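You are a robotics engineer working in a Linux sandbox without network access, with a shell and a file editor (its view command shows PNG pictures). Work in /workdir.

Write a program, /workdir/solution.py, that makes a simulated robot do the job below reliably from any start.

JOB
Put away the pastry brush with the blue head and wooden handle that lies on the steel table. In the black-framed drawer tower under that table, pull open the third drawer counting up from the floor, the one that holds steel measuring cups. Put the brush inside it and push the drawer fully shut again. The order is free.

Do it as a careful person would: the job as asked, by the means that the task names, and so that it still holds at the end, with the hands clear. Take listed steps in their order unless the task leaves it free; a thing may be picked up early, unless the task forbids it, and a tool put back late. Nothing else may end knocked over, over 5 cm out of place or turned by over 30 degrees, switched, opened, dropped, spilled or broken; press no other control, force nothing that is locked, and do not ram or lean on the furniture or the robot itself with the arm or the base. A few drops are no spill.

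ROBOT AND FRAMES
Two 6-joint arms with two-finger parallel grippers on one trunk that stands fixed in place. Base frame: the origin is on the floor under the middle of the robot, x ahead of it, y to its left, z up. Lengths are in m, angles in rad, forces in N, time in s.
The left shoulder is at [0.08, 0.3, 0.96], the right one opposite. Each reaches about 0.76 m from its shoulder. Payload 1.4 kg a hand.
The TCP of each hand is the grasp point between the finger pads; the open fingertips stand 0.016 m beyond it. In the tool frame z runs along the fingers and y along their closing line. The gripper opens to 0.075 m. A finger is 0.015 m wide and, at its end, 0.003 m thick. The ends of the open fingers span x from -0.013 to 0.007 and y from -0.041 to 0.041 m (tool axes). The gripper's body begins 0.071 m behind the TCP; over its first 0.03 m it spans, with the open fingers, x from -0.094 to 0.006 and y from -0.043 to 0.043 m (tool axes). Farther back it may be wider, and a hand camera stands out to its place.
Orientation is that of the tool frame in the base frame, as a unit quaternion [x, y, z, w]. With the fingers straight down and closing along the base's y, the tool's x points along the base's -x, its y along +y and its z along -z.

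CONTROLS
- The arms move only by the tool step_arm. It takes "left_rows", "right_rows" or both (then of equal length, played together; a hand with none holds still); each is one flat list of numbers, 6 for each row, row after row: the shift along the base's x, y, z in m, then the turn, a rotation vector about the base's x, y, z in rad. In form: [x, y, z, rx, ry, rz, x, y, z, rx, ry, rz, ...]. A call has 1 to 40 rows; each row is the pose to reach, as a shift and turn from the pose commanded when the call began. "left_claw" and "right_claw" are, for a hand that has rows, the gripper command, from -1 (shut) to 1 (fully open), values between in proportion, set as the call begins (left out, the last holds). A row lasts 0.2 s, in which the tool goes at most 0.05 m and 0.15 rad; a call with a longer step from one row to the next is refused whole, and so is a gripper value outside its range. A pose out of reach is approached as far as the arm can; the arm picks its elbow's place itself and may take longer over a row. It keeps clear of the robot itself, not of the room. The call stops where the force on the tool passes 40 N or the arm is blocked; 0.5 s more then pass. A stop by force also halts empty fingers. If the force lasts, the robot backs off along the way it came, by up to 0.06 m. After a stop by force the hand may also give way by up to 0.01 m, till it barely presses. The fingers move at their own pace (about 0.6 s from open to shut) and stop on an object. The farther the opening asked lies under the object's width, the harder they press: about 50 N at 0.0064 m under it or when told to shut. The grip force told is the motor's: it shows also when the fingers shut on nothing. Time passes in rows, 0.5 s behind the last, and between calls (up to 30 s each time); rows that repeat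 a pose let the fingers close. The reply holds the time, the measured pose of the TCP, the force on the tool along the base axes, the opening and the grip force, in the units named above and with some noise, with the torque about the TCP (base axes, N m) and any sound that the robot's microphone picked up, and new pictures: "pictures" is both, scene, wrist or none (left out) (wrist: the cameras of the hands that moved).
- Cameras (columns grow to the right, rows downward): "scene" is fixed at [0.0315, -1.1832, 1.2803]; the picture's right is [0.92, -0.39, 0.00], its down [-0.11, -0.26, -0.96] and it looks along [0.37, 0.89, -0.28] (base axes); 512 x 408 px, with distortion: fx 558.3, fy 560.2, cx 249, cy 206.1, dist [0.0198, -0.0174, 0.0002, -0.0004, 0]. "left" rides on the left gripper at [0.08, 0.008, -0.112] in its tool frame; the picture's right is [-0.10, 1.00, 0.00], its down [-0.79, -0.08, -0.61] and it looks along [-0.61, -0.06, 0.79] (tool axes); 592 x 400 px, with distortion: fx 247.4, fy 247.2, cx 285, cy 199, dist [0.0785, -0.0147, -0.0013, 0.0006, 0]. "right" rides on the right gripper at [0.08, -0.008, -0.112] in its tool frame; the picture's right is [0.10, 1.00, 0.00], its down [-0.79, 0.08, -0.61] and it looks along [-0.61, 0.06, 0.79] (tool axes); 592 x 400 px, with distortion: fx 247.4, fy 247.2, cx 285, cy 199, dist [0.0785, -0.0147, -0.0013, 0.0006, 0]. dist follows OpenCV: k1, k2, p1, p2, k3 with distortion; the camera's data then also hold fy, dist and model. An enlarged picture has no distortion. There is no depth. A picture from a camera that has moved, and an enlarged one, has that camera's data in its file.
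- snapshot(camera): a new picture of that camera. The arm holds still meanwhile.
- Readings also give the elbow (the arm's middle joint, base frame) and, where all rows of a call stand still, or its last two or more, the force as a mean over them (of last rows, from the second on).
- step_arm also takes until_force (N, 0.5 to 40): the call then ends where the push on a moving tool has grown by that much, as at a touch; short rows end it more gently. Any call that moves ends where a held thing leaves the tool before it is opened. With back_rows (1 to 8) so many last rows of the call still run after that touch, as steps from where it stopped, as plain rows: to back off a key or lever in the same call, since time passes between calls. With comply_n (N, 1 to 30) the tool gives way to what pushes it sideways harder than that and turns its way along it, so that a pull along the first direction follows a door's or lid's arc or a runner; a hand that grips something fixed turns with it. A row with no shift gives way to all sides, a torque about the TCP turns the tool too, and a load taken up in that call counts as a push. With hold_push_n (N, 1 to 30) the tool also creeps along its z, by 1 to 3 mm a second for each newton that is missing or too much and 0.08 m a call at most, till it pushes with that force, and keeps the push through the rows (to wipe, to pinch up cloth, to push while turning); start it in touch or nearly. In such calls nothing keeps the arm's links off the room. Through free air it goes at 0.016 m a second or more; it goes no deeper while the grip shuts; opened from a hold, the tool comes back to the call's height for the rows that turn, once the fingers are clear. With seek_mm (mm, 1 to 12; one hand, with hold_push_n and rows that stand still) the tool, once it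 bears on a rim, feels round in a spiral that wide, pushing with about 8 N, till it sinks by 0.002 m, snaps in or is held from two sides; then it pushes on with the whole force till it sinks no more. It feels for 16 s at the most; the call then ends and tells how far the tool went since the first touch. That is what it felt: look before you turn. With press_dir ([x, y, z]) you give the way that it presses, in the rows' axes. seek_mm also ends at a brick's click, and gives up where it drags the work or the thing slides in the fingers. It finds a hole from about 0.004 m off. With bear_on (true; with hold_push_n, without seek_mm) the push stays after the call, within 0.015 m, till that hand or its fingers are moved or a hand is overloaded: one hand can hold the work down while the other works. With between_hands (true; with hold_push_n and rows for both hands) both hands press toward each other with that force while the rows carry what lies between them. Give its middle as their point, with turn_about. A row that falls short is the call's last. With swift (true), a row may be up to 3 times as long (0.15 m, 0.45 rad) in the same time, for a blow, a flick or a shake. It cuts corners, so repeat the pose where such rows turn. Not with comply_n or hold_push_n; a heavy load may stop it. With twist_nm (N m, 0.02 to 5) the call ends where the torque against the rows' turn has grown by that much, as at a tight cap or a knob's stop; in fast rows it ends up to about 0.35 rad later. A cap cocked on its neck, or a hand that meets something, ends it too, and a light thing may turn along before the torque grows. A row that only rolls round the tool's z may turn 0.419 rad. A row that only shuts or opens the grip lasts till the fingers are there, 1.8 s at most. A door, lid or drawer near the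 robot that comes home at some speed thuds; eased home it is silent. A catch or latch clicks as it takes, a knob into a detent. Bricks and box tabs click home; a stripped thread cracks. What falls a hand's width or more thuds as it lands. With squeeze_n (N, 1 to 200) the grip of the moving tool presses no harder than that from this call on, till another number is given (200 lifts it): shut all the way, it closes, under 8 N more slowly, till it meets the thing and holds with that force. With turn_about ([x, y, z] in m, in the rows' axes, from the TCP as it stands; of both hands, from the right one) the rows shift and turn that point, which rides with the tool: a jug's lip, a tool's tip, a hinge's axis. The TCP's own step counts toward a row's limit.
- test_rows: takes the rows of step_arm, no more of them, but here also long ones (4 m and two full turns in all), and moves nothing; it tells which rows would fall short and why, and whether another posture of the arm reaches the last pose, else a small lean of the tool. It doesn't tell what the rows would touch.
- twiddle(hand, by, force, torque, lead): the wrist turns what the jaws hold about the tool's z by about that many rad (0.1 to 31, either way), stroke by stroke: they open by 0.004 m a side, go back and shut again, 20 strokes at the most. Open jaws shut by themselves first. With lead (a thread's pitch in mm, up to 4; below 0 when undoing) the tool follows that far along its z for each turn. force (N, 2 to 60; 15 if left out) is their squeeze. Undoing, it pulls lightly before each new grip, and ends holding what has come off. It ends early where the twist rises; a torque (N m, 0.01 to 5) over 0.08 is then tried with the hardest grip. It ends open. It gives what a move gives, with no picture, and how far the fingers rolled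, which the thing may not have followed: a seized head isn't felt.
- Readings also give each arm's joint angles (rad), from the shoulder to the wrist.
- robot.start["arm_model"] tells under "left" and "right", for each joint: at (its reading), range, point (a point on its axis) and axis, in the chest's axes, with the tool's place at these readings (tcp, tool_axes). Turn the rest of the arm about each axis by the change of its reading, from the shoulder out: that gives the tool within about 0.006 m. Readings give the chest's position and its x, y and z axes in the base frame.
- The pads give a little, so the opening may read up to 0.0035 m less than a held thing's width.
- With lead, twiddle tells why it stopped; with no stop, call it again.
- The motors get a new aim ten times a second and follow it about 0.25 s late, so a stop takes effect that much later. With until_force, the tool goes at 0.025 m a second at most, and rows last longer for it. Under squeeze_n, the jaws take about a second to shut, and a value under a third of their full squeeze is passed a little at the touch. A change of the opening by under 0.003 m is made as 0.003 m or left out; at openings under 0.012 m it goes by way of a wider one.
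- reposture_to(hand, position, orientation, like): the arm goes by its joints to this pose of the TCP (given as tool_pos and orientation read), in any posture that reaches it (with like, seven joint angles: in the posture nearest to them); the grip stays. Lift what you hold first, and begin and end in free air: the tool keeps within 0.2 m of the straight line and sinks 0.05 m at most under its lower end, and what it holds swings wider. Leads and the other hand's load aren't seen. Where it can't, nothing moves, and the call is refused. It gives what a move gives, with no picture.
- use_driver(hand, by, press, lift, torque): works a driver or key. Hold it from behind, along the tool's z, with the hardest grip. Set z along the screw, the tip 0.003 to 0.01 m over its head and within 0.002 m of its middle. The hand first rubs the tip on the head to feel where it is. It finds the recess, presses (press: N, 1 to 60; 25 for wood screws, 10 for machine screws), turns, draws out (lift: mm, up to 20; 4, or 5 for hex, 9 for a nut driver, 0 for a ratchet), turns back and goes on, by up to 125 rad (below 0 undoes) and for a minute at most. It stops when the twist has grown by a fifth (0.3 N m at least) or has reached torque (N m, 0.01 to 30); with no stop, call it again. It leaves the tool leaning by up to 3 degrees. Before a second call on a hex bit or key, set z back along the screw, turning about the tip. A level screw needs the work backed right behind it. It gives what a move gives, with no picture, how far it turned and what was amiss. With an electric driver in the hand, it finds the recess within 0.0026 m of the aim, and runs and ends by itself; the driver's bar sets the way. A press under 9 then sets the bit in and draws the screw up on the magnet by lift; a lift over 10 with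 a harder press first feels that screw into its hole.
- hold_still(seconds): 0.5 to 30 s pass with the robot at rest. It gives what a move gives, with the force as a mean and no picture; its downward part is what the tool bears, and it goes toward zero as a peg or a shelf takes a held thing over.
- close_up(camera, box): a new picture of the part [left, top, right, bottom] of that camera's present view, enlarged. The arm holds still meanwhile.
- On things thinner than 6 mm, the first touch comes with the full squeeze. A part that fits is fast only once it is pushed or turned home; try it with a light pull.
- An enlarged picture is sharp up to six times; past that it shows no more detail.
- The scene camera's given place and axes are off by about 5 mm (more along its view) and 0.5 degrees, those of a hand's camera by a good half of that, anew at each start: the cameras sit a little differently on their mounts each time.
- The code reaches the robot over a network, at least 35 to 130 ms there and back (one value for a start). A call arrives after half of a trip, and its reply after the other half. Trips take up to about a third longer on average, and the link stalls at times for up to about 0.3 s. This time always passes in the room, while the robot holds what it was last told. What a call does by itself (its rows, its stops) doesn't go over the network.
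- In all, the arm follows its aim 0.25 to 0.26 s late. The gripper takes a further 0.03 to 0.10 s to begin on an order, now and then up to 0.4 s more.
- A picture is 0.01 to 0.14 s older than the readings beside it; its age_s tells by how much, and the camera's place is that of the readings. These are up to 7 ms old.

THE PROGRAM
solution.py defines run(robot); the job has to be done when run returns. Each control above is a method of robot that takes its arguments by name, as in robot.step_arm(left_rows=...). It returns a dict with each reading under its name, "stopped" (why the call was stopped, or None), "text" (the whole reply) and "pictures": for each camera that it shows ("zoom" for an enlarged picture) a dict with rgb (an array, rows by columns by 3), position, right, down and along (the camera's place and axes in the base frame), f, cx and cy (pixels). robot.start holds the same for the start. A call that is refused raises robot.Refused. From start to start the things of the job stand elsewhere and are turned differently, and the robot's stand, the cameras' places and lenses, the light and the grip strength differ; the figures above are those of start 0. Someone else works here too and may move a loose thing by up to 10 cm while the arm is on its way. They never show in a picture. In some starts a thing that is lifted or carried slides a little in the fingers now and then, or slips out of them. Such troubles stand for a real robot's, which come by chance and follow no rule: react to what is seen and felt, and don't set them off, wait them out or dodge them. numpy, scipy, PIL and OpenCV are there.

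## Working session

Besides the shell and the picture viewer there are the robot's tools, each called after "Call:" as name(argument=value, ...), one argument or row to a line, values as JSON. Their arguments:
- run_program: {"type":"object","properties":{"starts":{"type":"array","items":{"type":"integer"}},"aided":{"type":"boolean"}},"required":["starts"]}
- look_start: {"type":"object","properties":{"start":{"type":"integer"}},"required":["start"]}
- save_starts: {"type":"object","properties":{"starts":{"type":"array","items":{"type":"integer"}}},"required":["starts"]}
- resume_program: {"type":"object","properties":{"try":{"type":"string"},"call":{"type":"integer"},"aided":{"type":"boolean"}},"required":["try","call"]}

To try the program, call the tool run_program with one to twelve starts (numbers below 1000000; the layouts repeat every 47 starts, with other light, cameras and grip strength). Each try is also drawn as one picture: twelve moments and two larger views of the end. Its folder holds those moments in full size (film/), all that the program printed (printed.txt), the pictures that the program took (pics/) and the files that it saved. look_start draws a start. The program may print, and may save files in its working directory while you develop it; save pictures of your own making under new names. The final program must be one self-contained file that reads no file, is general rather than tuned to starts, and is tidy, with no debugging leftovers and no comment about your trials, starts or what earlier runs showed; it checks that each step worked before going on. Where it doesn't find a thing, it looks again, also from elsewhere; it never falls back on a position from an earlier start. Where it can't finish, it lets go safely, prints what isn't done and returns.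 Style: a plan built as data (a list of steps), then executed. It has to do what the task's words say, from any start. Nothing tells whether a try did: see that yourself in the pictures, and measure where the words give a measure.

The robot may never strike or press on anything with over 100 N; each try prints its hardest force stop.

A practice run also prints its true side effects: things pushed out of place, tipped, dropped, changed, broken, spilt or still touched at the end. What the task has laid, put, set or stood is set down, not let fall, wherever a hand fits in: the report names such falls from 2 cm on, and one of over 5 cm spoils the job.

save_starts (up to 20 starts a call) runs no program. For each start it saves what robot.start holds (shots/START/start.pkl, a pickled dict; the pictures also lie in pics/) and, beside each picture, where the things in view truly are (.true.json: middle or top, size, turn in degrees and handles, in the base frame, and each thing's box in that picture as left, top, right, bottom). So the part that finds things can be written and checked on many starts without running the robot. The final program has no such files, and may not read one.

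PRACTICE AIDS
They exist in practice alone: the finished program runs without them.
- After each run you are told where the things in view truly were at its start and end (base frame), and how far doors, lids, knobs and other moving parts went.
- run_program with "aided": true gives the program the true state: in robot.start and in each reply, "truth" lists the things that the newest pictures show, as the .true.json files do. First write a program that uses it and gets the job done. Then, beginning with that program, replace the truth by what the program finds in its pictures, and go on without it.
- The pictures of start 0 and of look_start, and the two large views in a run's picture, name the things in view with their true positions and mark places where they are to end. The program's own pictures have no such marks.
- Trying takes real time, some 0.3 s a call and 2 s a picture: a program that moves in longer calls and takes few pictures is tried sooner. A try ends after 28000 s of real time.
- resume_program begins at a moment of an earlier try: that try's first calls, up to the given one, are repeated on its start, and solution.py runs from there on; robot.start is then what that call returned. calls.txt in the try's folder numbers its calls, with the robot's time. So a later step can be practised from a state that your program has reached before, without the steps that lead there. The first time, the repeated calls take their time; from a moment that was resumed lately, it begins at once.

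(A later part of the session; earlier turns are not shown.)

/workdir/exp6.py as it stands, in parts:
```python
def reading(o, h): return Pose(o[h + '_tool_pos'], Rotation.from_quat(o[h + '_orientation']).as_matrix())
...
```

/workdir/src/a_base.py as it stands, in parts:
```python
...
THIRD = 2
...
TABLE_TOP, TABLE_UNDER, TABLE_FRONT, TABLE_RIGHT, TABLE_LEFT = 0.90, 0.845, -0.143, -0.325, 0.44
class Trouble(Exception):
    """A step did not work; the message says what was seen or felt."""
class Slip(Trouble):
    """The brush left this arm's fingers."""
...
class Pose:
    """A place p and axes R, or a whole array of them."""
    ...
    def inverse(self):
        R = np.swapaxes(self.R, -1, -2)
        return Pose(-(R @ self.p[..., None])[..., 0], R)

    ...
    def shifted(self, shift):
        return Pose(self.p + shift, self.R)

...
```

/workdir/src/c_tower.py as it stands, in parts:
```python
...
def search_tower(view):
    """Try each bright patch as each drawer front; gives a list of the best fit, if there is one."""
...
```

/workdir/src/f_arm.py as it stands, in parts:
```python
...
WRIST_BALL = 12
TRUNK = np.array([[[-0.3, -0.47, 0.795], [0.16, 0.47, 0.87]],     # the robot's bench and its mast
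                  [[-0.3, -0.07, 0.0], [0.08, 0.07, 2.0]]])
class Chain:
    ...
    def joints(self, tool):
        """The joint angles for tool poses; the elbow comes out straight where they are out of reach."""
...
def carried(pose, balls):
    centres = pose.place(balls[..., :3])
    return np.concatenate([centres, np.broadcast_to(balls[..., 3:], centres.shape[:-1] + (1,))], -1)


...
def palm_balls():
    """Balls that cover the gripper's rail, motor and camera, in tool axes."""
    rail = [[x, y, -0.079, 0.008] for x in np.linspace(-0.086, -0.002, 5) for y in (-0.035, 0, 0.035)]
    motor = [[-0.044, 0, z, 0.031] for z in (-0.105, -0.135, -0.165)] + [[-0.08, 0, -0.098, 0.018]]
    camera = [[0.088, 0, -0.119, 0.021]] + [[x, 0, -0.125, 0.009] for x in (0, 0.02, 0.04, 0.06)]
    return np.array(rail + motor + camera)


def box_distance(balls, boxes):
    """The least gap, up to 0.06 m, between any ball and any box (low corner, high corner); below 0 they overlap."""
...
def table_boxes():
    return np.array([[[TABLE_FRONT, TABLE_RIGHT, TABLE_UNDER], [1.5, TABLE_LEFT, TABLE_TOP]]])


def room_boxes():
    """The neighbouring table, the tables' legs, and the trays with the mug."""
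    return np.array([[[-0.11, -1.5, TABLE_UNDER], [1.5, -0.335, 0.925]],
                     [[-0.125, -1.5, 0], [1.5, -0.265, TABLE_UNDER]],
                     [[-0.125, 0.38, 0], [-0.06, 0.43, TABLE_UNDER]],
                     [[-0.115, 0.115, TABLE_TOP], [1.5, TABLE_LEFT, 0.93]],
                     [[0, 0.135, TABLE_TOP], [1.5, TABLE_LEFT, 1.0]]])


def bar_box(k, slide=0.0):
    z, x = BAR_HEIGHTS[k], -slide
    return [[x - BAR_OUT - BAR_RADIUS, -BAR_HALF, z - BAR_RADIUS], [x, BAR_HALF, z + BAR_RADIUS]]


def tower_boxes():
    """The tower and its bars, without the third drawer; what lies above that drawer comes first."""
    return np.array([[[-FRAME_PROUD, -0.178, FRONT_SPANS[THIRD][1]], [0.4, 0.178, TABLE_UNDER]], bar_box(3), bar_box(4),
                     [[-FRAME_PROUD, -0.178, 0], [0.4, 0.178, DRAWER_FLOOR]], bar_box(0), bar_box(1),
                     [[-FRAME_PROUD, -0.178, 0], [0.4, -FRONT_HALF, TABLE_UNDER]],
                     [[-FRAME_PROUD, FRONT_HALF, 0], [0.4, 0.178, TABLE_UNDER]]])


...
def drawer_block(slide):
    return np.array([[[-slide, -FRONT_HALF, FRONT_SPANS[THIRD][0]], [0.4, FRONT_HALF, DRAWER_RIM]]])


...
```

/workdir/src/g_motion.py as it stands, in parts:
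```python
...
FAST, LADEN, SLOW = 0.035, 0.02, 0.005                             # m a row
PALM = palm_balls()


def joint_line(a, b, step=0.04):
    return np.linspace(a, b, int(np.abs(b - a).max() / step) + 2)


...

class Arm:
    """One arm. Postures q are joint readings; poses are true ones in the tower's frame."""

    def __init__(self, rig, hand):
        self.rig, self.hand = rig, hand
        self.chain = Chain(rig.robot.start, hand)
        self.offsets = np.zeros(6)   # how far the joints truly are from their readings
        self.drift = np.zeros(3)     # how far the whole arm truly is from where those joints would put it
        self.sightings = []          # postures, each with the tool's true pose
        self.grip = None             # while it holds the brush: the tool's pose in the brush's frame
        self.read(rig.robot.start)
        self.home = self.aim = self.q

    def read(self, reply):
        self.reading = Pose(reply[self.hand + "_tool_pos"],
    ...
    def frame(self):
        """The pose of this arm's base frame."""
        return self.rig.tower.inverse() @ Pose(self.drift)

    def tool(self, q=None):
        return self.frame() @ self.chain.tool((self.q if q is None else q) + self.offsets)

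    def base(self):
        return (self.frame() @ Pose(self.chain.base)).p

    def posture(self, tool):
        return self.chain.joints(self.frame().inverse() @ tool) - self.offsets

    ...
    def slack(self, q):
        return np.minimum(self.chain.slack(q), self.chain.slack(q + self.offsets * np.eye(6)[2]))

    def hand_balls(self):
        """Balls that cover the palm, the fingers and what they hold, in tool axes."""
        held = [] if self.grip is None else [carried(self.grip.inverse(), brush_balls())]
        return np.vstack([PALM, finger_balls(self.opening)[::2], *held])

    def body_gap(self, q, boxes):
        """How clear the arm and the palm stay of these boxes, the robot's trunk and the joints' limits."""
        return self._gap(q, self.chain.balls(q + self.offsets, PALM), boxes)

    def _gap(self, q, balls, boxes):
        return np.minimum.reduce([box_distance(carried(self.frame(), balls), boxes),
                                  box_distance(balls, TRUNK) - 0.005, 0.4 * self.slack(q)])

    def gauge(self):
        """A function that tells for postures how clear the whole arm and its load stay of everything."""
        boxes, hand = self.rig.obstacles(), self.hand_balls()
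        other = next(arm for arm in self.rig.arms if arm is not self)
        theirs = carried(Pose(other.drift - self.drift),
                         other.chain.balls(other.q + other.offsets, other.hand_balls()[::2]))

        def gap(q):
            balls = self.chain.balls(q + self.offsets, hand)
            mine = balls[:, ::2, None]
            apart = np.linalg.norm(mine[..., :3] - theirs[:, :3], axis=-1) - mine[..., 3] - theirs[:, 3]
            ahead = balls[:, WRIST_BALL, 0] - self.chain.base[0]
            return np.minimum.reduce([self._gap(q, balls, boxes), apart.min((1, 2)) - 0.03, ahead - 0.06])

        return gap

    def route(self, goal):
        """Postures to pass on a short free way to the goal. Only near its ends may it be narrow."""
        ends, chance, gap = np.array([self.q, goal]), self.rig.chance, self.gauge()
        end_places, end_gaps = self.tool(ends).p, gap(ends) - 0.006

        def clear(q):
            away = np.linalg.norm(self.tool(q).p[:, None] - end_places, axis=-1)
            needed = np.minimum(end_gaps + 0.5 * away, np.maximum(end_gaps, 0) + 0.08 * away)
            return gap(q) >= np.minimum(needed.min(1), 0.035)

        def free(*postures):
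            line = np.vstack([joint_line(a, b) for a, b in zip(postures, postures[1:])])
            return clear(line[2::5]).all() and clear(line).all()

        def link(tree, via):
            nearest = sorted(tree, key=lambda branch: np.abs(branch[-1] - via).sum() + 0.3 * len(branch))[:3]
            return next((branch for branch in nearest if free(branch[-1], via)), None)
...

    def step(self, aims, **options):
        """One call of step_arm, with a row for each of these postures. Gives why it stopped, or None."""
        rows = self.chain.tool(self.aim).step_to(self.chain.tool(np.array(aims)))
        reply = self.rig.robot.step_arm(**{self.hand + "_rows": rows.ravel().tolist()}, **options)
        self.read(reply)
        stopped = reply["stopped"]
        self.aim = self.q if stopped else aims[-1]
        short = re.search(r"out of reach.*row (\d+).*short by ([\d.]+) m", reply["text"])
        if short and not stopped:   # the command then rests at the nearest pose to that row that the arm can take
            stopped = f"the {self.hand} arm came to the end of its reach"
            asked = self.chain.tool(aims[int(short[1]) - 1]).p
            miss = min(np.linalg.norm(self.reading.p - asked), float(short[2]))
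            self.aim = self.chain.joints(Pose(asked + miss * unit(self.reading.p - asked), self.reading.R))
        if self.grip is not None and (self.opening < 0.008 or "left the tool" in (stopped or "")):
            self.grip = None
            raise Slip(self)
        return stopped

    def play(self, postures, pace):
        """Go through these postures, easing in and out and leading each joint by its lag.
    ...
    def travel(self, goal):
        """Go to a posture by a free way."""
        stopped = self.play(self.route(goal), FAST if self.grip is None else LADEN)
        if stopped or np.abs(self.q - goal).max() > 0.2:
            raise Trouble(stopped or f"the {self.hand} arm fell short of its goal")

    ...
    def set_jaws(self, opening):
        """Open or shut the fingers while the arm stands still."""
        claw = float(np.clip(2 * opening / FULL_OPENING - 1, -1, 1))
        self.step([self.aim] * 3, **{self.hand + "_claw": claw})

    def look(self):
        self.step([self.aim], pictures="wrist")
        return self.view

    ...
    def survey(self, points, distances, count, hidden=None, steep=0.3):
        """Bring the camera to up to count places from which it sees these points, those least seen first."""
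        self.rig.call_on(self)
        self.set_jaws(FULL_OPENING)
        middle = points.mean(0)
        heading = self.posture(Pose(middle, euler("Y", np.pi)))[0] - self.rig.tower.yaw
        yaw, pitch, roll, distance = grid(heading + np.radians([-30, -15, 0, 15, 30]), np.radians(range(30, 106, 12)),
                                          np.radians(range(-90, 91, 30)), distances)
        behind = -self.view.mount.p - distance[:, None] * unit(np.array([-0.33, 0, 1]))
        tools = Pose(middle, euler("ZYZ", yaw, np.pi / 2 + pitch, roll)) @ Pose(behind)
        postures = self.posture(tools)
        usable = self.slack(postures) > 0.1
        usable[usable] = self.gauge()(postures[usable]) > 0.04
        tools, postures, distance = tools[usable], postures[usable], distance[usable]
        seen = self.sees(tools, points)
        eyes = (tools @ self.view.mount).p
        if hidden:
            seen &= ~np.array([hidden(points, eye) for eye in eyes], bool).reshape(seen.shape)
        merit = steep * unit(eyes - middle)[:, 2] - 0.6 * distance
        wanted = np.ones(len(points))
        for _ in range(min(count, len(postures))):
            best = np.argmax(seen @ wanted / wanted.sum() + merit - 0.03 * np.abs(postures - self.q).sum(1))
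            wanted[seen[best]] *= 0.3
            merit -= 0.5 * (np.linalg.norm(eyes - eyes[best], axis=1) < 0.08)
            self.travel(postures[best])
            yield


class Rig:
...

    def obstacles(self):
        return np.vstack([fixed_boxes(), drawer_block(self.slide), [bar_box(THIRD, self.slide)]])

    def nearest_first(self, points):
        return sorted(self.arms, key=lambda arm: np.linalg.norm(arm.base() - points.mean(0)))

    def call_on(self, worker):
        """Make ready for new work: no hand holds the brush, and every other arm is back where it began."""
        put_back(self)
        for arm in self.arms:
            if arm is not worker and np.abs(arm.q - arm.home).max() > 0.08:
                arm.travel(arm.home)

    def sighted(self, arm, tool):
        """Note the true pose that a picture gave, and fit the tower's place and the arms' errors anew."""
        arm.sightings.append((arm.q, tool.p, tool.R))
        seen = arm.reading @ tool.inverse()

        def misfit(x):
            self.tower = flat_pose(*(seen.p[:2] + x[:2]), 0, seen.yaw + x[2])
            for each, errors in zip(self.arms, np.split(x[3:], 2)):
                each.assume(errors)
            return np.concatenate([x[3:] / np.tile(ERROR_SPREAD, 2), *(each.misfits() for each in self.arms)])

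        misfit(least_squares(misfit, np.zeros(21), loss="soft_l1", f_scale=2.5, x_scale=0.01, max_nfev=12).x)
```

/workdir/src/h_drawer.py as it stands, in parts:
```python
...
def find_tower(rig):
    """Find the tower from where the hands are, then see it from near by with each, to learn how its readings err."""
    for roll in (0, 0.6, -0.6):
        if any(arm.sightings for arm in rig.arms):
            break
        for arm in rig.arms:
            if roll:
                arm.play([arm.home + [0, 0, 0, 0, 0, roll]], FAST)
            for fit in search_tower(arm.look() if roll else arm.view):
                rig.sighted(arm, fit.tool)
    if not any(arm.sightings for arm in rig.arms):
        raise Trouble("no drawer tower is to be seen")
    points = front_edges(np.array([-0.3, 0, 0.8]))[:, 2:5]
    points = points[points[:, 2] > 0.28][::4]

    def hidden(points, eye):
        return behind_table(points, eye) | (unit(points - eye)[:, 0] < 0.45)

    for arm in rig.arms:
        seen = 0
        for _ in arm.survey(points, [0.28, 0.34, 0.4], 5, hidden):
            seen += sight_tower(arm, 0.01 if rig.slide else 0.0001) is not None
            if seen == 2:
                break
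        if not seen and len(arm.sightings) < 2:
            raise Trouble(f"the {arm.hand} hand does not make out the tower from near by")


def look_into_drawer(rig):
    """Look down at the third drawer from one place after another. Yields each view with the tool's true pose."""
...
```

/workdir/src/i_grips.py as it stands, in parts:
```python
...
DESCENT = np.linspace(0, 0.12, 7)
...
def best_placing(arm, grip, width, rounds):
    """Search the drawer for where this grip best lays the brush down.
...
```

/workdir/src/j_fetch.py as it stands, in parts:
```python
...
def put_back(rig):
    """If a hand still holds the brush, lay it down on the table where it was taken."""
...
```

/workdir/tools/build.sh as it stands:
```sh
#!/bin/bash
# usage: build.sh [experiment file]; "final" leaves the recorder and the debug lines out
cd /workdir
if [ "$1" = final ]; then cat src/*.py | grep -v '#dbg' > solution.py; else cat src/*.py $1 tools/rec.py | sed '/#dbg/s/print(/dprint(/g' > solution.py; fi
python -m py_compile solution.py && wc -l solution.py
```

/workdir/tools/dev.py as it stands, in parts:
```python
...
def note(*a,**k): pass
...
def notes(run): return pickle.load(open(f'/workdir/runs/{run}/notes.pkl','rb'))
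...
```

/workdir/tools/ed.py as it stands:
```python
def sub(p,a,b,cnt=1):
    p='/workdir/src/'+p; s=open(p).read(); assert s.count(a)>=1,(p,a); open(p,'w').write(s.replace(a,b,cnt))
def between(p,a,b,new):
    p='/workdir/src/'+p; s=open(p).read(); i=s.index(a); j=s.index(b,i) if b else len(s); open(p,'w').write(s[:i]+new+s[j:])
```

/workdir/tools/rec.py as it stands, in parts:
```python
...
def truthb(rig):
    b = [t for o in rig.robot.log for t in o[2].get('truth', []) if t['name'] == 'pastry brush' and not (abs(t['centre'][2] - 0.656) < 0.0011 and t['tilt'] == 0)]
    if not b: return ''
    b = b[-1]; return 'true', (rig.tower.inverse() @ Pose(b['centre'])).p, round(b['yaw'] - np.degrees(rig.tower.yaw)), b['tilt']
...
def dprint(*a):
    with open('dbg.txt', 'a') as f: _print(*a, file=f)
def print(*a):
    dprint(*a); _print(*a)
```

```bash
cd /workdir; cat > tools/e1.py <<'EOF'
from ed import *
sub('f_arm.py', "[[-0.115, 0.115, TABLE_TOP], [1.5, TABLE_LEFT, 0.93]]", "[[TABLE_FRONT, 0.115, TABLE_TOP], [1.5, 0.48, 0.93]]")
sub('f_arm.py', "[[0, 0.135, TABLE_TOP], [1.5, TABLE_LEFT, 1.0]]", "[[0, 0.135, TABLE_TOP], [1.5, 0.48, 1.0]]")
sub('f_arm.py', "and the trays with the mug", "and the tray with the mug")
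sub('g_motion.py', "PALM = palm_balls()\n", """DRAWN_BACK = np.array([-0.07, 0, 0.04])                            # from where a hand begins to where it rests
WAY_WIDTHS = [(0.04, 0.3), (0.03, 0.12), (0.018, 0.05)]            # clearance, and its growth from a narrow end
PALM = palm_balls()
""")
sub('g_motion.py', '''class Arm:
    """One arm.''', '''def search_route(start, goal, clear, chance):
    """Postures to pass on a short way to the goal that is clear all along, or None."""
    def free(*postures):
        line = np.vstack([joint_line(a, b) for a, b in zip(postures, postures[1:])])
        return clear(line[2::5]).all() and clear(line).all()

    def link(tree, via):
        nearest = sorted(tree, key=lambda branch: np.abs(branch[-1] - via).sum() + 0.3 * len(branch))[:3]
        return next((branch for branch in nearest if free(branch[-1], via)), None)

    def taut(route):
        for share in chance.random(60):
            k = 1 + int(share * (len(route) - 2))
            before, after = route[k - 1], route[k + 1]
            via = route[k] + 0.8 * chance.random(6) ** 2 * ((before + after) / 2 - route[k])
            if free(before, after):
                del route[k]
            elif free(before, via, after):
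                route[k] = via
        return route[1:]

    if free(start, goal):
        return [goal]
    trees = [[start]], [[goal]]
    vias = (start + (goal - start) * chance.uniform(-0.2, 1.2, (2000, 1)).clip(0, 1)
            + np.linspace(0.1, 0.7, 2000)[:, None] * chance.normal(size=(2000, 6)))
    for via in (via for batch in np.split(vias, 40) for via in batch[clear(batch)]):
        links = [link(tree, via) for tree in trees]
        if all(links):
            return taut(links[0] + [via] + links[1][::-1])
        for tree, branch in zip(trees, links):
            if branch:
                tree.append(branch + [via])
    return None


class Arm:
    """One arm.''')
sub('g_motion.py', "        self.home = self.aim = self.q\n", "        self.home = self.aim = self.q\n        self.rest = self.chain.joints(self.reading.shifted(DRAWN_BACK))\n")
between('g_motion.py', "    def body_gap(self, q, boxes):", "    def step(self, aims", '''    def body_gap(self, q, boxes):
        """How clear the arm and the palm stay of these boxes, the robot's trunk and the joints' limits."""
        balls = self.chain.balls(q + self.offsets, PALM)
        return np.minimum.reduce([box_distance(carried(self.frame(), balls), boxes),
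                                  box_distance(balls, TRUNK) - 0.005, 0.4 * self.slack(q)])

    def gauge(self):
        """A function that tells for postures how clear the whole arm and its load stay, a column for each obstacle."""
        furniture, hand = (table_boxes(), room_boxes(), self.rig.tower_boxes()), self.hand_balls()
        other = next(arm for arm in self.rig.arms if arm is not self)
        theirs = carried(Pose(other.drift - self.drift),
                         other.chain.balls(other.q + other.offsets, other.hand_balls()[::2]))

        def gaps(q):
            balls = self.chain.balls(q + self.offsets, hand)
            placed, mine = carried(self.frame(), balls), balls[:, ::2, None]
            apart = np.linalg.norm(mine[..., :3] - theirs[:, :3], axis=-1) - mine[..., 3] - theirs[:, 3]
            ahead = balls[:, WRIST_BALL, 0] - self.chain.base[0]
            return np.stack([*(box_distance(placed, boxes) for boxes in furniture), box_distance(balls, TRUNK),
                             apart.min((1, 2)) - 0.03, ahead - 0.06], 1)

        return gaps

    def route(self, goal):
        """Postures to pass on a wide way to the goal. It may be narrow only near an end that is."""
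        ends, gaps = np.array([self.q, goal]), self.gauge()
        end_places, end_gaps = self.tool(ends).p, gaps(ends) - 0.005
        least_slack = min(*self.slack(ends), 0.07) - 0.015

        def clear(q):
            away = np.linalg.norm(self.tool(q).p[:, None] - end_places, axis=-1, keepdims=True)
            needed = np.minimum(end_gaps + 0.5 * away, np.maximum(end_gaps, 0) + growth * away).min(1)
            return np.all(gaps(q) >= np.minimum(needed, width), 1) & (self.slack(q) >= least_slack)

        import time; t0 = time.process_time()  #dbg
        for width, growth in WAY_WIDTHS:
            route = search_route(self.q, goal, clear, self.rig.chance)
            if route:
                note(self, 'route', None, q=self.q, route=route, grip=self.grip and (self.grip.p, self.grip.R), opening=self.opening, others=[(a.q, a.offsets, a.drift) for a in self.rig.arms], width=width, time=time.process_time() - t0, ends=end_gaps + 0.005, least=gaps(np.vstack([joint_line(a, b) for a, b in zip([self.q, *route], route)])).min(0))  #dbg
                return route
        raise Trouble(f"the {self.hand} arm finds no free way")

''')
sub('g_motion.py', "self.gauge()(postures[usable]) > 0.04", "self.gauge()(postures[usable]).min(1) > 0.04")
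between('g_motion.py', "    def obstacles(self):", "    def nearest_first", '''    def tower_boxes(self):
        return np.vstack([tower_boxes(), drawer_block(self.slide), [bar_box(THIRD, self.slide)]])

    def obstacles(self):
        return np.vstack([table_boxes(), room_boxes(), self.tower_boxes()])

''')
between('g_motion.py', '        """Make ready for new work', "    def sighted(", '''        """Make ready for new work: no hand holds the brush, and every other arm is at rest."""
        put_back(self)
        for arm in self.arms:
            if arm is not worker and np.abs(arm.q - arm.rest).max() > 0.08:
                arm.travel(arm.rest)

''')
between('h_drawer.py', "    for roll in (0, 0.6, -0.6):", "    if not any(arm.sightings", '''    for roll in (0, 0.6, -0.6, 0):
        if any(arm.sightings for arm in rig.arms):
            break
        for arm in rig.arms:
            for fit in search_tower(arm.look()):
                rig.sighted(arm, fit.tool)
            arm.play([arm.rest + [0, 0, 0, 0, 0, roll]], FAST)
''')
EOF
cd tools && python e1.py && ./build.sh; grep -n "_gap(q\|\.home" ../src/*.py; cat > t_routes.py <<'EOF'
from dev import *
for r in sorted(glob.glob('/workdir/runs/'+sys.argv[1]+'_*')):
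    r=r.split('/')[-1]; N=[n for n in notes(r) if n['tag']=='route']
    print(r,len(N),'time %.0f'%sum(n['time'] for n in N),'least',np.round(1000*np.min([n['least'] for n in N],0)).astype(int))
    for n in N:
        if n['width']<0.04 or n['time']>6 or n['least'].min()<0.012: print('   ',n['i'],n['hand'],n['width'],'%.1fs'%n['time'],len(n['route']),np.round(1000*n['ends'].clip(-1,.06)).astype(int).tolist(),np.round(1000*n['least'].clip(-1,.06)).astype(int))
EOF
```

```text
1701 solution.py
../src/g_motion.py:69:        self.home = self.aim = self.q
../src/g_motion.py:83:        self.drift = errors[6:] + self.chain.tool(self.home).p - self.chain.tool(self.home + self.offsets).p
../src/h_drawer.py:52:                arm.body_gap(q, fixed_boxes()), box_distance(carried(tools, fingers), fixed_boxes()) + 0.012,
../src/i_grips.py:43:    gaps[gaps > 0] = arm.body_gap(q[gaps > 0], arm.rig.obstacles())
```

Call:
run_program(
  starts=[147,159,157,158,162,163,167,172,173,161,154,155],
  aided=true,
)

```text
start 147: the program ran to its end; ended at 269 s after 110 calls; force stops 0; side effects: none; picture: runs/031_start147/film.png
truly, at the start (base frame, m): third tower drawer middle [0.8, 0.036, 0.541], slid to 0.0 (shut 0.0, open 0.27); pastry brush middle [0.575, -0.174, 0.906], turned -101.0 degrees; small tray middle [0.63, 0.331, 0.912], turned -93.0 degrees; mug middle [0.69, 0.272, 0.948], turned -90.0 degrees; glass jar middle [0.65, -0.43, 0.58], turned -90.0 degrees
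truly, at the end (base frame, m): third tower drawer middle [0.8, 0.036, 0.541], slid to -0.0 (shut 0.0, open 0.27); pastry brush middle [0.761, 0.02, 0.524], turned -176.0 degrees; small tray middle [0.63, 0.331, 0.912], turned -93.0 degrees; mug middle [0.69, 0.272, 0.948], turned -90.0 degrees
truly, parts that move: third tower drawer slides from 0 (shut) to 270 (open) mm: 0 at the start, 0 to 269.1 on the way, -0 at the end; top tower drawer slides from 0 (shut) to 270 (open) mm: 0 at the start, 0 to 0 on the way, 0 at the end; fourth tower drawer slides from 0 (shut) to 270 (open) mm: 0 at the start, 0 to 0 on the way, 0 at the end; second tower drawer slides from 0 (shut) to 270 (open) mm: 0 at the start, 0 to 0 on the way, 0 at the end
The brush is in the third drawer, and the drawer is shut.

start 159: the program ran to its end; ended at 236 s after 90 calls; force stops 0; side effects: none; picture: runs/031_start159/film.png
truly, at the start (base frame, m): third tower drawer middle [0.8, 0.086, 0.541], slid to 0.0 (shut 0.0, open 0.27); pastry brush middle [0.567, -0.106, 0.906], turned -174.0 degrees; small tray middle [0.63, 0.354, 0.912], turned -93.0 degrees; mug middle [0.69, 0.295, 0.948], turned -90.0 degrees; glass jar middle [0.65, -0.38, 0.58], turned -90.0 degrees
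truly, at the end (base frame, m): third tower drawer middle [0.8, 0.086, 0.541], slid to -0.0 (shut 0.0, open 0.27); pastry brush middle [0.786, 0.076, 0.524], turned -176.0 degrees; small tray middle [0.63, 0.354, 0.912], turned -93.0 degrees; mug middle [0.69, 0.295, 0.948], turned -90.0 degrees
truly, parts that move: third tower drawer slides from 0 (shut) to 270 (open) mm: 0 at the start, 0 to 270 on the way, -0 at the end; fourth tower drawer slides from 0 (shut) to 270 (open) mm: 0 at the start, 0 to 0 on the way, 0 at the end; top tower drawer slides from 0 (shut) to 270 (open) mm: 0 at the start, 0 to 0 on the way, 0 at the end; second tower drawer slides from 0 (shut) to 270 (open) mm: 0 at the start, 0 to 0 on the way, 0 at the end
The brush is in the third drawer, and the drawer is shut.

start 157: the program ran to its end; ended at 251 s after 97 calls; force stops 0; side effects: none; picture: runs/031_start157/film.png
truly, at the start (base frame, m): third tower drawer middle [0.85, 0.036, 0.541], slid to 0.0 (shut 0.0, open 0.27); pastry brush middle [0.673, -0.189, 0.906], turned 164.0 degrees; small tray middle [0.68, 0.293, 0.912], turned -93.0 degrees; mug middle [0.74, 0.234, 0.948], turned -90.0 degrees
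truly, at the end (base frame, m): third tower drawer middle [0.85, 0.036, 0.541], slid to -0.0 (shut 0.0, open 0.27); small tray middle [0.68, 0.293, 0.912], turned -93.0 degrees; mug middle [0.74, 0.234, 0.948], turned -90.0 degrees
truly, parts that move: third tower drawer slides from 0 (shut) to 270 (open) mm: 0 at the start, 0 to 267.9 on the way, -0 at the end; top tower drawer slides from 0 (shut) to 270 (open) mm: 0 at the start, 0 to 0 on the way, 0 at the end; fourth tower drawer slides from 0 (shut) to 270 (open) mm: 0 at the start, 0 to 0 on the way, 0 at the end; second tower drawer slides from 0 (shut) to 270 (open) mm: 0 at the start, 0 to 0 on the way, 0 at the end
The brush is in the third drawer, and the drawer is shut.

start 158: the program ran to its end; ended at 229 s after 86 calls; force stops 0; side effects: none; picture: runs/031_start158/film.png
truly, at the start (base frame, m): third tower drawer middle [0.85, 0.036, 0.541], slid to 0.0 (shut 0.0, open 0.27); pastry brush middle [0.609, -0.191, 0.906], turned -9.0 degrees; small tray middle [0.68, 0.331, 0.912], turned -93.0 degrees; mug middle [0.74, 0.272, 0.948], turned -90.0 degrees
truly, at the end (base frame, m): third tower drawer middle [0.85, 0.036, 0.541], slid to -0.0 (shut 0.0, open 0.27); small tray middle [0.68, 0.331, 0.912], turned -93.0 degrees
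truly, parts that move: third tower drawer slides from 0 (shut) to 270 (open) mm: 0 at the start, 0 to 269.5 on the way, -0 at the end; top tower drawer slides from 0 (shut) to 270 (open) mm: 0 at the start, 0 to 0 on the way, 0 at the end; fourth tower drawer slides from 0 (shut) to 270 (open) mm: 0 at the start, 0 to 0 on the way, 0 at the end; second tower drawer slides from 0 (shut) to 270 (open) mm: 0 at the start, 0 to 0 on the way, 0 at the end
The brush is in the third drawer, and the drawer is shut.

start 162: the program ran to its end; ended at 288 s after 117 calls; force stops 0; side effects: none; picture: runs/031_start162/film.png
truly, at the start (base frame, m): third tower drawer middle [0.85, 0.036, 0.541], slid to 0.0 (shut 0.0, open 0.27); pastry brush middle [0.618, -0.113, 0.906], turned 119.0 degrees; small tray middle [0.68, 0.352, 0.912], turned -93.0 degrees; mug middle [0.74, 0.293, 0.948], turned -90.0 degrees
truly, at the end (base frame, m): third tower drawer middle [0.85, 0.036, 0.541], slid to -0.0 (shut 0.0, open 0.27); pastry brush middle [0.814, 0.021, 0.524], turned -178.0 degrees; small tray middle [0.68, 0.352, 0.912], turned -93.0 degrees; mug middle [0.74, 0.293, 0.948], turned -90.0 degrees
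truly, parts that move: third tower drawer slides from 0 (shut) to 270 (open) mm: 0 at the start, 0 to 266.1 on the way, -0 at the end; top tower drawer slides from 0 (shut) to 270 (open) mm: 0 at the start, 0 to 0 on the way, 0 at the end; fourth tower drawer slides from 0 (shut) to 270 (open) mm: 0 at the start, 0 to 0 on the way, 0 at the end; second tower drawer slides from 0 (shut) to 270 (open) mm: 0 at the start, 0 to 0 on the way, 0 at the end
The brush is in the third drawer, and the drawer is shut.

start 163: the program ran to its end; ended at 256 s after 103 calls; force stops 0; side effects: none; picture: runs/031_start163/film.png
truly, at the start (base frame, m): third tower drawer middle [0.85, 0.086, 0.541], slid to 0.0 (shut 0.0, open 0.27); pastry brush middle [0.694, -0.118, 0.906], turned -27.0 degrees; small tray middle [0.68, 0.357, 0.912], turned -93.0 degrees; mug middle [0.74, 0.298, 0.948], turned -90.0 degrees; glass jar middle [0.7, -0.38, 0.58], turned -90.0 degrees
truly, at the end (base frame, m): third tower drawer middle [0.85, 0.086, 0.541], slid to -0.0 (shut 0.0, open 0.27); small tray middle [0.68, 0.357, 0.912], turned -93.0 degrees; mug middle [0.74, 0.298, 0.948], turned -90.0 degrees
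truly, parts that move: third tower drawer slides from 0 (shut) to 270 (open) mm: 0 at the start, 0 to 266.5 on the way, -0 at the end; top tower drawer slides from 0 (shut) to 270 (open) mm: 0 at the start, 0 to 0 on the way, 0 at the end; fourth tower drawer slides from 0 (shut) to 270 (open) mm: 0 at the start, 0 to 0 on the way, 0 at the end; second tower drawer slides from 0 (shut) to 270 (open) mm: 0 at the start, 0 to 0 on the way, 0 at the end
The brush is in the third drawer, and the drawer is shut.

start 167: the program ran to its end; ended at 266 s after 109 calls; force stops 0; side effects: none; picture: runs/031_start167/film.png
truly, at the start (base frame, m): third tower drawer middle [0.85, -0.064, 0.541], slid to 0.0 (shut 0.0, open 0.27); pastry brush middle [0.65, -0.181, 0.906], turned -51.0 degrees; small tray middle [0.68, 0.211, 0.912], turned -93.0 degrees; mug middle [0.74, 0.152, 0.948], turned -90.0 degrees
truly, at the end (base frame, m): third tower drawer middle [0.85, -0.064, 0.541], slid to -0.0 (shut 0.0, open 0.27); pastry brush middle [0.823, -0.082, 0.524], turned 0.0 degrees; small tray middle [0.68, 0.211, 0.912], turned -93.0 degrees; mug middle [0.74, 0.152, 0.948], turned -90.0 degrees
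truly, parts that move: third tower drawer slides from 0 (shut) to 270 (open) mm: 0 at the start, 0 to 269.4 on the way, -0 at the end; fourth tower drawer slides from 0 (shut) to 270 (open) mm: 0 at the start, 0 to 0 on the way, 0 at the end; top tower drawer slides from 0 (shut) to 270 (open) mm: 0 at the start, 0 to 0 on the way, 0 at the end; second tower drawer slides from 0 (shut) to 270 (open) mm: 0 at the start, 0 to 0 on the way, 0 at the end
The brush is in the third drawer, and the drawer is shut.

start 172: the program ran to its end; ended at 282 s after 107 calls; force stops 0; side effects: none; picture: runs/031_start172/film.png
truly, at the start (base frame, m): third tower drawer middle [0.85, 0.036, 0.541], slid to 0.0 (shut 0.0, open 0.27); pastry brush middle [0.657, -0.171, 0.906], turned 63.0 degrees; small tray middle [0.68, 0.313, 0.912], turned -93.0 degrees; mug middle [0.74, 0.254, 0.948], turned -90.0 degrees
truly, at the end (base frame, m): third tower drawer middle [0.85, 0.036, 0.541], slid to -0.0 (shut 0.0, open 0.27); small tray middle [0.68, 0.313, 0.912], turned -93.0 degrees
truly, parts that move: third tower drawer slides from 0 (shut) to 270 (open) mm: 0 at the start, 0 to 266.6 on the way, -0 at the end; top tower drawer slides from 0 (shut) to 270 (open) mm: 0 at the start, 0 to 0 on the way, 0 at the end; fourth tower drawer slides from 0 (shut) to 270 (open) mm: 0 at the start, 0 to 0 on the way, 0 at the end; second tower drawer slides from 0 (shut) to 270 (open) mm: 0 at the start, 0 to 0 on the way, 0 at the end
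The brush is in the third drawer, and the drawer is shut.

start 173: the program ran to its end; ended at 291 s after 124 calls; force stops 8, the hardest at 40 N; side effects: none; picture: runs/031_start173/film.png
truly, at the start (base frame, m): third tower drawer middle [0.85, 0.086, 0.541], slid to 0.0 (shut 0.0, open 0.27); pastry brush middle [0.597, -0.053, 0.906], turned 120.0 degrees; small tray middle [0.68, 0.354, 0.912], turned -93.0 degrees; mug middle [0.74, 0.295, 0.948], turned -90.0 degrees; glass jar middle [0.7, -0.38, 0.58], turned -90.0 degrees
truly, at the end (base frame, m): third tower drawer middle [0.815, 0.086, 0.541], slid to 0.0358 (shut 0.0, open 0.27); pastry brush middle [0.659, 0.017, 0.575], turned -94.0 degrees; small tray middle [0.68, 0.354, 0.912], turned -93.0 degrees; mug middle [0.74, 0.295, 0.948], turned -90.0 degrees
truly, parts that move: third tower drawer slides from 0 (shut) to 270 (open) mm: 0 at the start, 0 to 260.9 on the way, 35.8 at the end; top tower drawer slides from 0 (shut) to 270 (open) mm: 0 at the start, 0 to 0 on the way, 0 at the end; fourth tower drawer slides from 0 (shut) to 270 (open) mm: 0 at the start, 0 to 0 on the way, -0 at the end; second tower drawer slides from 0 (shut) to 270 (open) mm: 0 at the start, 0 to 0 on the way, 0 at the end
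Could not lay the brush in the drawer: the brush slipped out of the fingers.
Could not push the drawer shut: the drawer still stands out by 0.129 m.
Could not push the drawer shut: the drawer still stands out by 0.131 m.
Could not push the drawer shut: the drawer still stands out by 0.129 m.
Could not push the drawer shut: the drawer still stands out by 0.127 m.
Could not push the drawer shut: the drawer still stands out by 0.123 m.
Could not push the drawer shut: the drawer still stands out by 0.120 m.
Could not push the drawer shut: the drawer still stands out by 0.038 m.
Could not push the drawer shut: the drawer still stands out by 0.037 m.
Not done: the drawer is not shut.

start 161: the program ran to its end; ended at 309 s after 133 calls; force stops 0; side effects: none; picture: runs/031_start161/film.png
truly, at the start (base frame, m): third tower drawer middle [0.9, 0.086, 0.541], slid to 0.0 (shut 0.0, open 0.27); pastry brush middle [0.659, -0.025, 0.906], turned 40.0 degrees; small tray middle [0.769, 0.435, 0.912], turned -93.0 degrees; mug middle [0.829, 0.376, 0.948], turned -90.0 degrees
truly, at the end (base frame, m): third tower drawer middle [0.9, 0.086, 0.541], slid to -0.0 (shut 0.0, open 0.27)
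truly, parts that move: third tower drawer slides from 0 (shut) to 270 (open) mm: 0 at the start, 0 to 270 on the way, -0 at the end; fourth tower drawer slides from 0 (shut) to 270 (open) mm: 0 at the start, 0 to 0 on the way, 0 at the end; top tower drawer slides from 0 (shut) to 270 (open) mm: 0 at the start, 0 to 0 on the way, 0 at the end; second tower drawer slides from 0 (shut) to 270 (open) mm: 0 at the start, 0 to 0 on the way, 0 at the end
The brush is in the third drawer, and the drawer is shut.

start 154: the program ran to its end; ended at 334 s after 118 calls; force stops 0; side effects: none; picture: runs/031_start154/film.png
truly, at the start (base frame, m): third tower drawer middle [0.85, 0.086, 0.541], slid to 0.0 (shut 0.0, open 0.27); pastry brush middle [0.682, -0.192, 0.906], turned -25.0 degrees; glass jar middle [0.7, -0.38, 0.58], turned -90.0 degrees
truly, at the end (base frame, m): third tower drawer middle [0.85, 0.086, 0.541], slid to -0.0 (shut 0.0, open 0.27)
truly, parts that move: third tower drawer slides from 0 (shut) to 270 (open) mm: 0 at the start, 0 to 266.8 on the way, -0 at the end; top tower drawer slides from 0 (shut) to 270 (open) mm: 0 at the start, 0 to 0 on the way, 0 at the end; fourth tower drawer slides from 0 (shut) to 270 (open) mm: 0 at the start, 0 to 0 on the way, 0 at the end; second tower drawer slides from 0 (shut) to 270 (open) mm: 0 at the start, 0 to 0 on the way, 0 at the end
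Could not lay the brush in the drawer: the brush slipped out of the fingers.
Could not see that the brush lies inside: the brush is not to be seen in the drawer.
The brush is in the third drawer, and the drawer is shut.

start 155: the program ran to its end; ended at 337 s after 124 calls; force stops 0; side effects: none; picture: runs/031_start155/film.png
truly, at the start (base frame, m): third tower drawer middle [0.8, 0.086, 0.541], slid to 0.0 (shut 0.0, open 0.27); pastry brush middle [0.611, -0.162, 0.906], turned 41.0 degrees; small tray middle [0.737, 0.435, 0.912], turned -93.0 degrees; glass jar middle [0.65, -0.38, 0.58], turned -90.0 degrees; mug middle [0.797, 0.376, 0.948], turned -90.0 degrees
truly, at the end (base frame, m): third tower drawer middle [0.8, 0.086, 0.541], slid to -0.0 (shut 0.0, open 0.27); small tray middle [0.737, 0.435, 0.912], turned -93.0 degrees
truly, parts that move: third tower drawer slides from 0 (shut) to 270 (open) mm: 0 at the start, 0 to 264.7 on the way, -0 at the end; fourth tower drawer slides from 0 (shut) to 270 (open) mm: 0 at the start, 0 to 0 on the way, 0 at the end; top tower drawer slides from 0 (shut) to 270 (open) mm: 0 at the start, 0 to 0 on the way, 0 at the end; second tower drawer slides from 0 (shut) to 270 (open) mm: 0 at the start, 0 to 0 on the way, 0 at the end
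Could not lay the brush in the drawer: the brush slipped out of the fingers.
Could not see that the brush lies inside: the brush is not to be seen in the drawer.
The brush is in the third drawer, and the drawer is shut.
```

View /workdir/runs/031_start173/film.png

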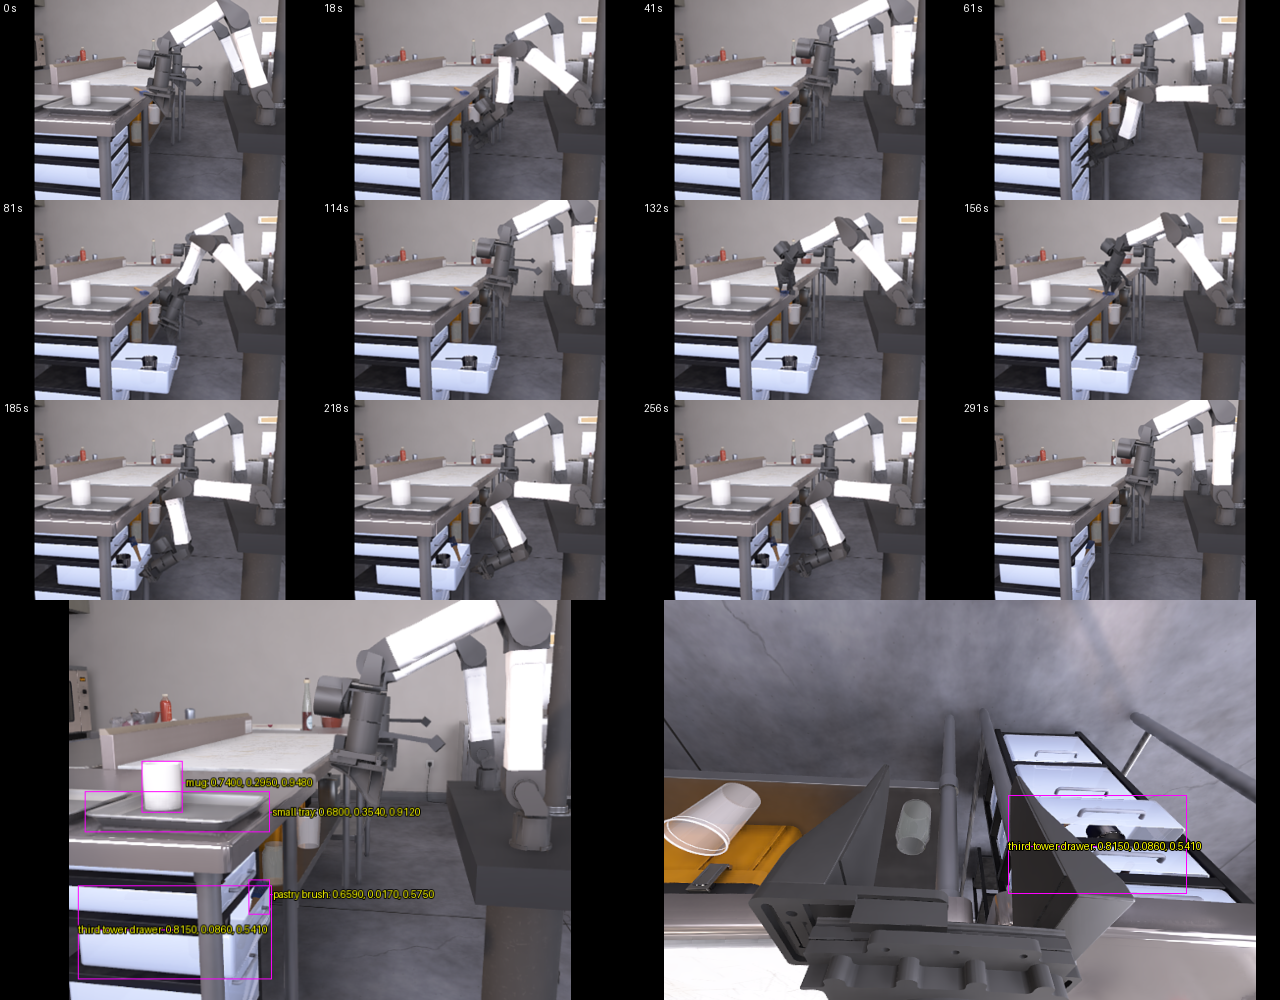

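```bash
cd /workdir; grep -v "^  sight\|^stroke" runs/031_start173/dbg.txt | cut -c1-200 | sed -n 8,40p; cd tools; python t_routes.py 031 | cut -c1-170
```

```text
{'left': [10, 11, 10, 11, 10, 11, 10, 7, 6, 6, 7, 4, 4, 5, 10, 7], 'right': [9, 9, 10, 6, 9, 9, 8, 7, 6, 6, 5, 4, 5, 7, 6, 5]}
== pick up the brush 35
brush [-0.0812 -0.1421  0.9007] 118.94142370200288 ('true', array([-0.0821, -0.1396,  0.906 ]), 120, 0)
 rake? left merit -inf top 0 station -0.078 pull 0.028 gap -0.056 across 0.07 swerve/pitch/roll [-30.  20. -90.]
 rake? right merit 0.81 top 0 station -0.078 pull 0.032 gap 0.022 across 0.99 swerve/pitch/roll [20. 38. 30.]
 shift merit 1.2
 pinch left station 0.053 pitch/skew/tilt [38.  0.  0.]
  close 70 0.97 0.349017865381278 [-1.2071  1.3764 -0.7111  0.1501  0.053  -0.1061]
  touch [ 1.5551  0.0768  2.8505 -0.0509 -0.1612  0.1003] [-4.1  2.   1.4] elbow 0.9698565914937305
  closed 0.0351 0.036
  shift to [-0.0861 -0.1079  0.904 ] 140.0 0.040877197530344196
brush [-0.087  -0.1091  0.9051] 140.12837661274529 ('true', array([-0.0919, -0.1065,  0.906 ]), 140, 0)
 pinch left station 0.078 pitch/skew/tilt [55.  0.  0.]
  close 72 1.0 0.3835589109250877 [ 1.5746 -2.6339 -4.0042  0.214   0.348   0.0334]
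  touch [-0.3638  1.4946  3.1289 -0.0205 -0.122   0.308 ] [ 2.2 -0.4  4.3] elbow 0.9648760837071686
  closed 0.0355 0.036
== lay the brush in the drawer 64
place 0.0088 [ 0.1374 -0.0127  0.5307] [-175.2091   -7.6301   -3.2001] [-0.149  -0.0324  1.    ]
Could not lay the brush in the drawer: the brush slipped out of the fingers.
== see that the brush lies inside 65
  inside 0.571 [ 0.0975 -0.1265  0.5678] -45.595291978519626 ('true', array([-0.1907, -0.1048,  0.578 ]), -43, 136)
== push the drawer shut 68
Could not push the drawer shut: the drawer still stands out by 0.129 m.
== push the drawer shut 75
Could not push the drawer shut: the drawer still stands out by 0.131 m.
== push the drawer shut 82
Could not push the drawer shut: the drawer still stands out by 0.129 m.
== push the drawer shut 89
Could not push the drawer shut: the drawer still stands out by 0.127 m.
== push the drawer shut 96
Could not push the drawer shut: the drawer still stands out by 0.123 m.
== push the drawer shut 103
Could not push the drawer shut: the drawer still stands out by 0.120 m.
031_start147 20 time 13 least [ 36  29  19  32 117 117]
031_start154 28 time 14 least [ 22  16  10  31  52 127]
    32 left 0.04 0.0s 1 [[60, 60, 12, 57, 60, 60], [54, 60, 60, 60, 60, 60]] [54 60 11 57 60 60]
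    47 right 0.04 2.1s 4 [[39, 16, 60, 60, 60, 60], [35, 60, 11, 60, 60, 60]] [35 16 11 60 59 60]
    78 right 0.04 2.9s 4 [[41, 60, 60, 60, 60, 60], [22, 60, 10, 60, 60, 60]] [22 60 10 52 52 60]
031_start155 29 time 17 least [ 20  31  10  25  75 114]
    35 left 0.04 0.0s 1 [[60, 60, 10, 36, 60, 60], [57, 60, 60, 51, 60, 60]] [57 60 10 36 60 60]
    54 right 0.04 2.3s 4 [[40, 31, 60, 60, 60, 60], [20, 60, 10, 60, 60, 60]] [20 31 10 60 60 60]
    86 right 0.04 1.4s 4 [[38, 55, 60, 60, 60, 60], [30, 60, 10, 60, 60, 60]] [30 55 10 60 60 60]
031_start157 16 time 10 least [ 22  40  15  42 174 136]
031_start158 16 time 9 least [ 22  40  11  44 174 141]
    32 left 0.04 0.5s 2 [[60, 60, 13, 52, 60, 60], [60, 60, 60, 60, 60, 60]] [60 60 12 52 60 60]
    47 right 0.04 1.3s 5 [[38, 60, 60, 60, 60, 60], [22, 60, 11, 60, 60, 60]] [22 42 11 57 60 60]
031_start159 16 time 14 least [ 21  40  12  43 148 131]
    32 left 0.04 0.0s 1 [[60, 60, 12, 48, 60, 60], [43, 60, 60, 60, 60, 60]] [43 60 12 48 60 60]
031_start161 25 time 8 least [ 32  46  10  43  79 147]
    96 left 0.04 1.5s 5 [[41, 60, 60, 60, 60, 60], [32, 60, 10, 60, 60, 60]] [32 54 10 60 60 60]
031_start162 17 time 7 least [ 22  40  12  52  54 143]
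031_start163 17 time 10 least [ 37  40  11  28  80 122]
    69 left 0.04 2.7s 3 [[39, 60, 60, 60, 60, 60], [37, 60, 11, 60, 60, 60]] [37 60 11 60 60 60]
031_start167 18 time 7 least [ 21  40  10  32 187 130]
    66 right 0.04 1.9s 5 [[36, 60, 60, 60, 60, 60], [21, 60, 10, 60, 60, 60]] [21 43 10 60 60 60]
031_start172 19 time 11 least [ 22  40  10  38  47 135]
    68 right 0.04 2.8s 4 [[39, 40, 60, 60, 60, 60], [22, 60, 10, 60, 60, 60]] [22 40 10 50 47 60]
031_start173 24 time 8 least [ 23  40  12  28  52 133]
```

```bash
cd /workdir; cp -r src old/src_031; cat > exp10.py <<'EOF'

# ---- practice hook: drop the brush somewhere along its way, then record views
_lay = lay_brush
def _drop_once(rig):
    if not hasattr(rig, 'dropped'):
        rig.dropped = True
        arm = next(arm for arm in rig.arms if arm.grip is not None)
        room, tool, up = best_placing(arm, arm.grip, arm.opening, 24)
        route = arm.route(arm.posture(tool.shifted(DESCENT[-1] * up)))
        line = np.vstack([joint_line(a, b, 0.02) for a, b in zip([arm.q, *route], route)])
        c = (arm.tool(line) @ arm.grip.inverse()).p
        ok = np.flatnonzero(((c[:, 0] < TABLE_FRONT - 0.005) | (c[:, 2] < 0.85)) & (c[:, 0] > -0.25) & (np.abs(c[:, 1]) < 0.13))
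        k = np.random.default_rng(int(abs(arm.q[0]) * 1e6)).choice(ok)
        dprint('route', c[::len(c) // 8].round(2).tolist(), 'drop', c[k])
        arm.play(list(line[1:k + 1]), LADEN)
        arm.grip = None
        arm.set_jaws(0.06)
        raise Slip(arm)
    _lay(rig)
PLAN = [s._replace(action=_drop_once) if s.action is lay_brush else s for s in PLAN]
EOF
cat exp10.py - > exp11.py <<'EOF'
def _views(rig):
    for view, tool in look_into_drawer(rig):
        arm = next(a for a in rig.arms if a.view is view)
        note(arm, 'fallen', None, true_tool=(tool.p, tool.R), cups=rig.cups)
    dprint(truthb(rig))
PLAN = [s._replace(action=_views if s.action is check_brush else s.action, after_trouble=_views if s.after_trouble is check_brush else s.after_trouble) for s in PLAN[:6]]
EOF
tools/build.sh exp11.py
```

```text
1727 solution.py
```

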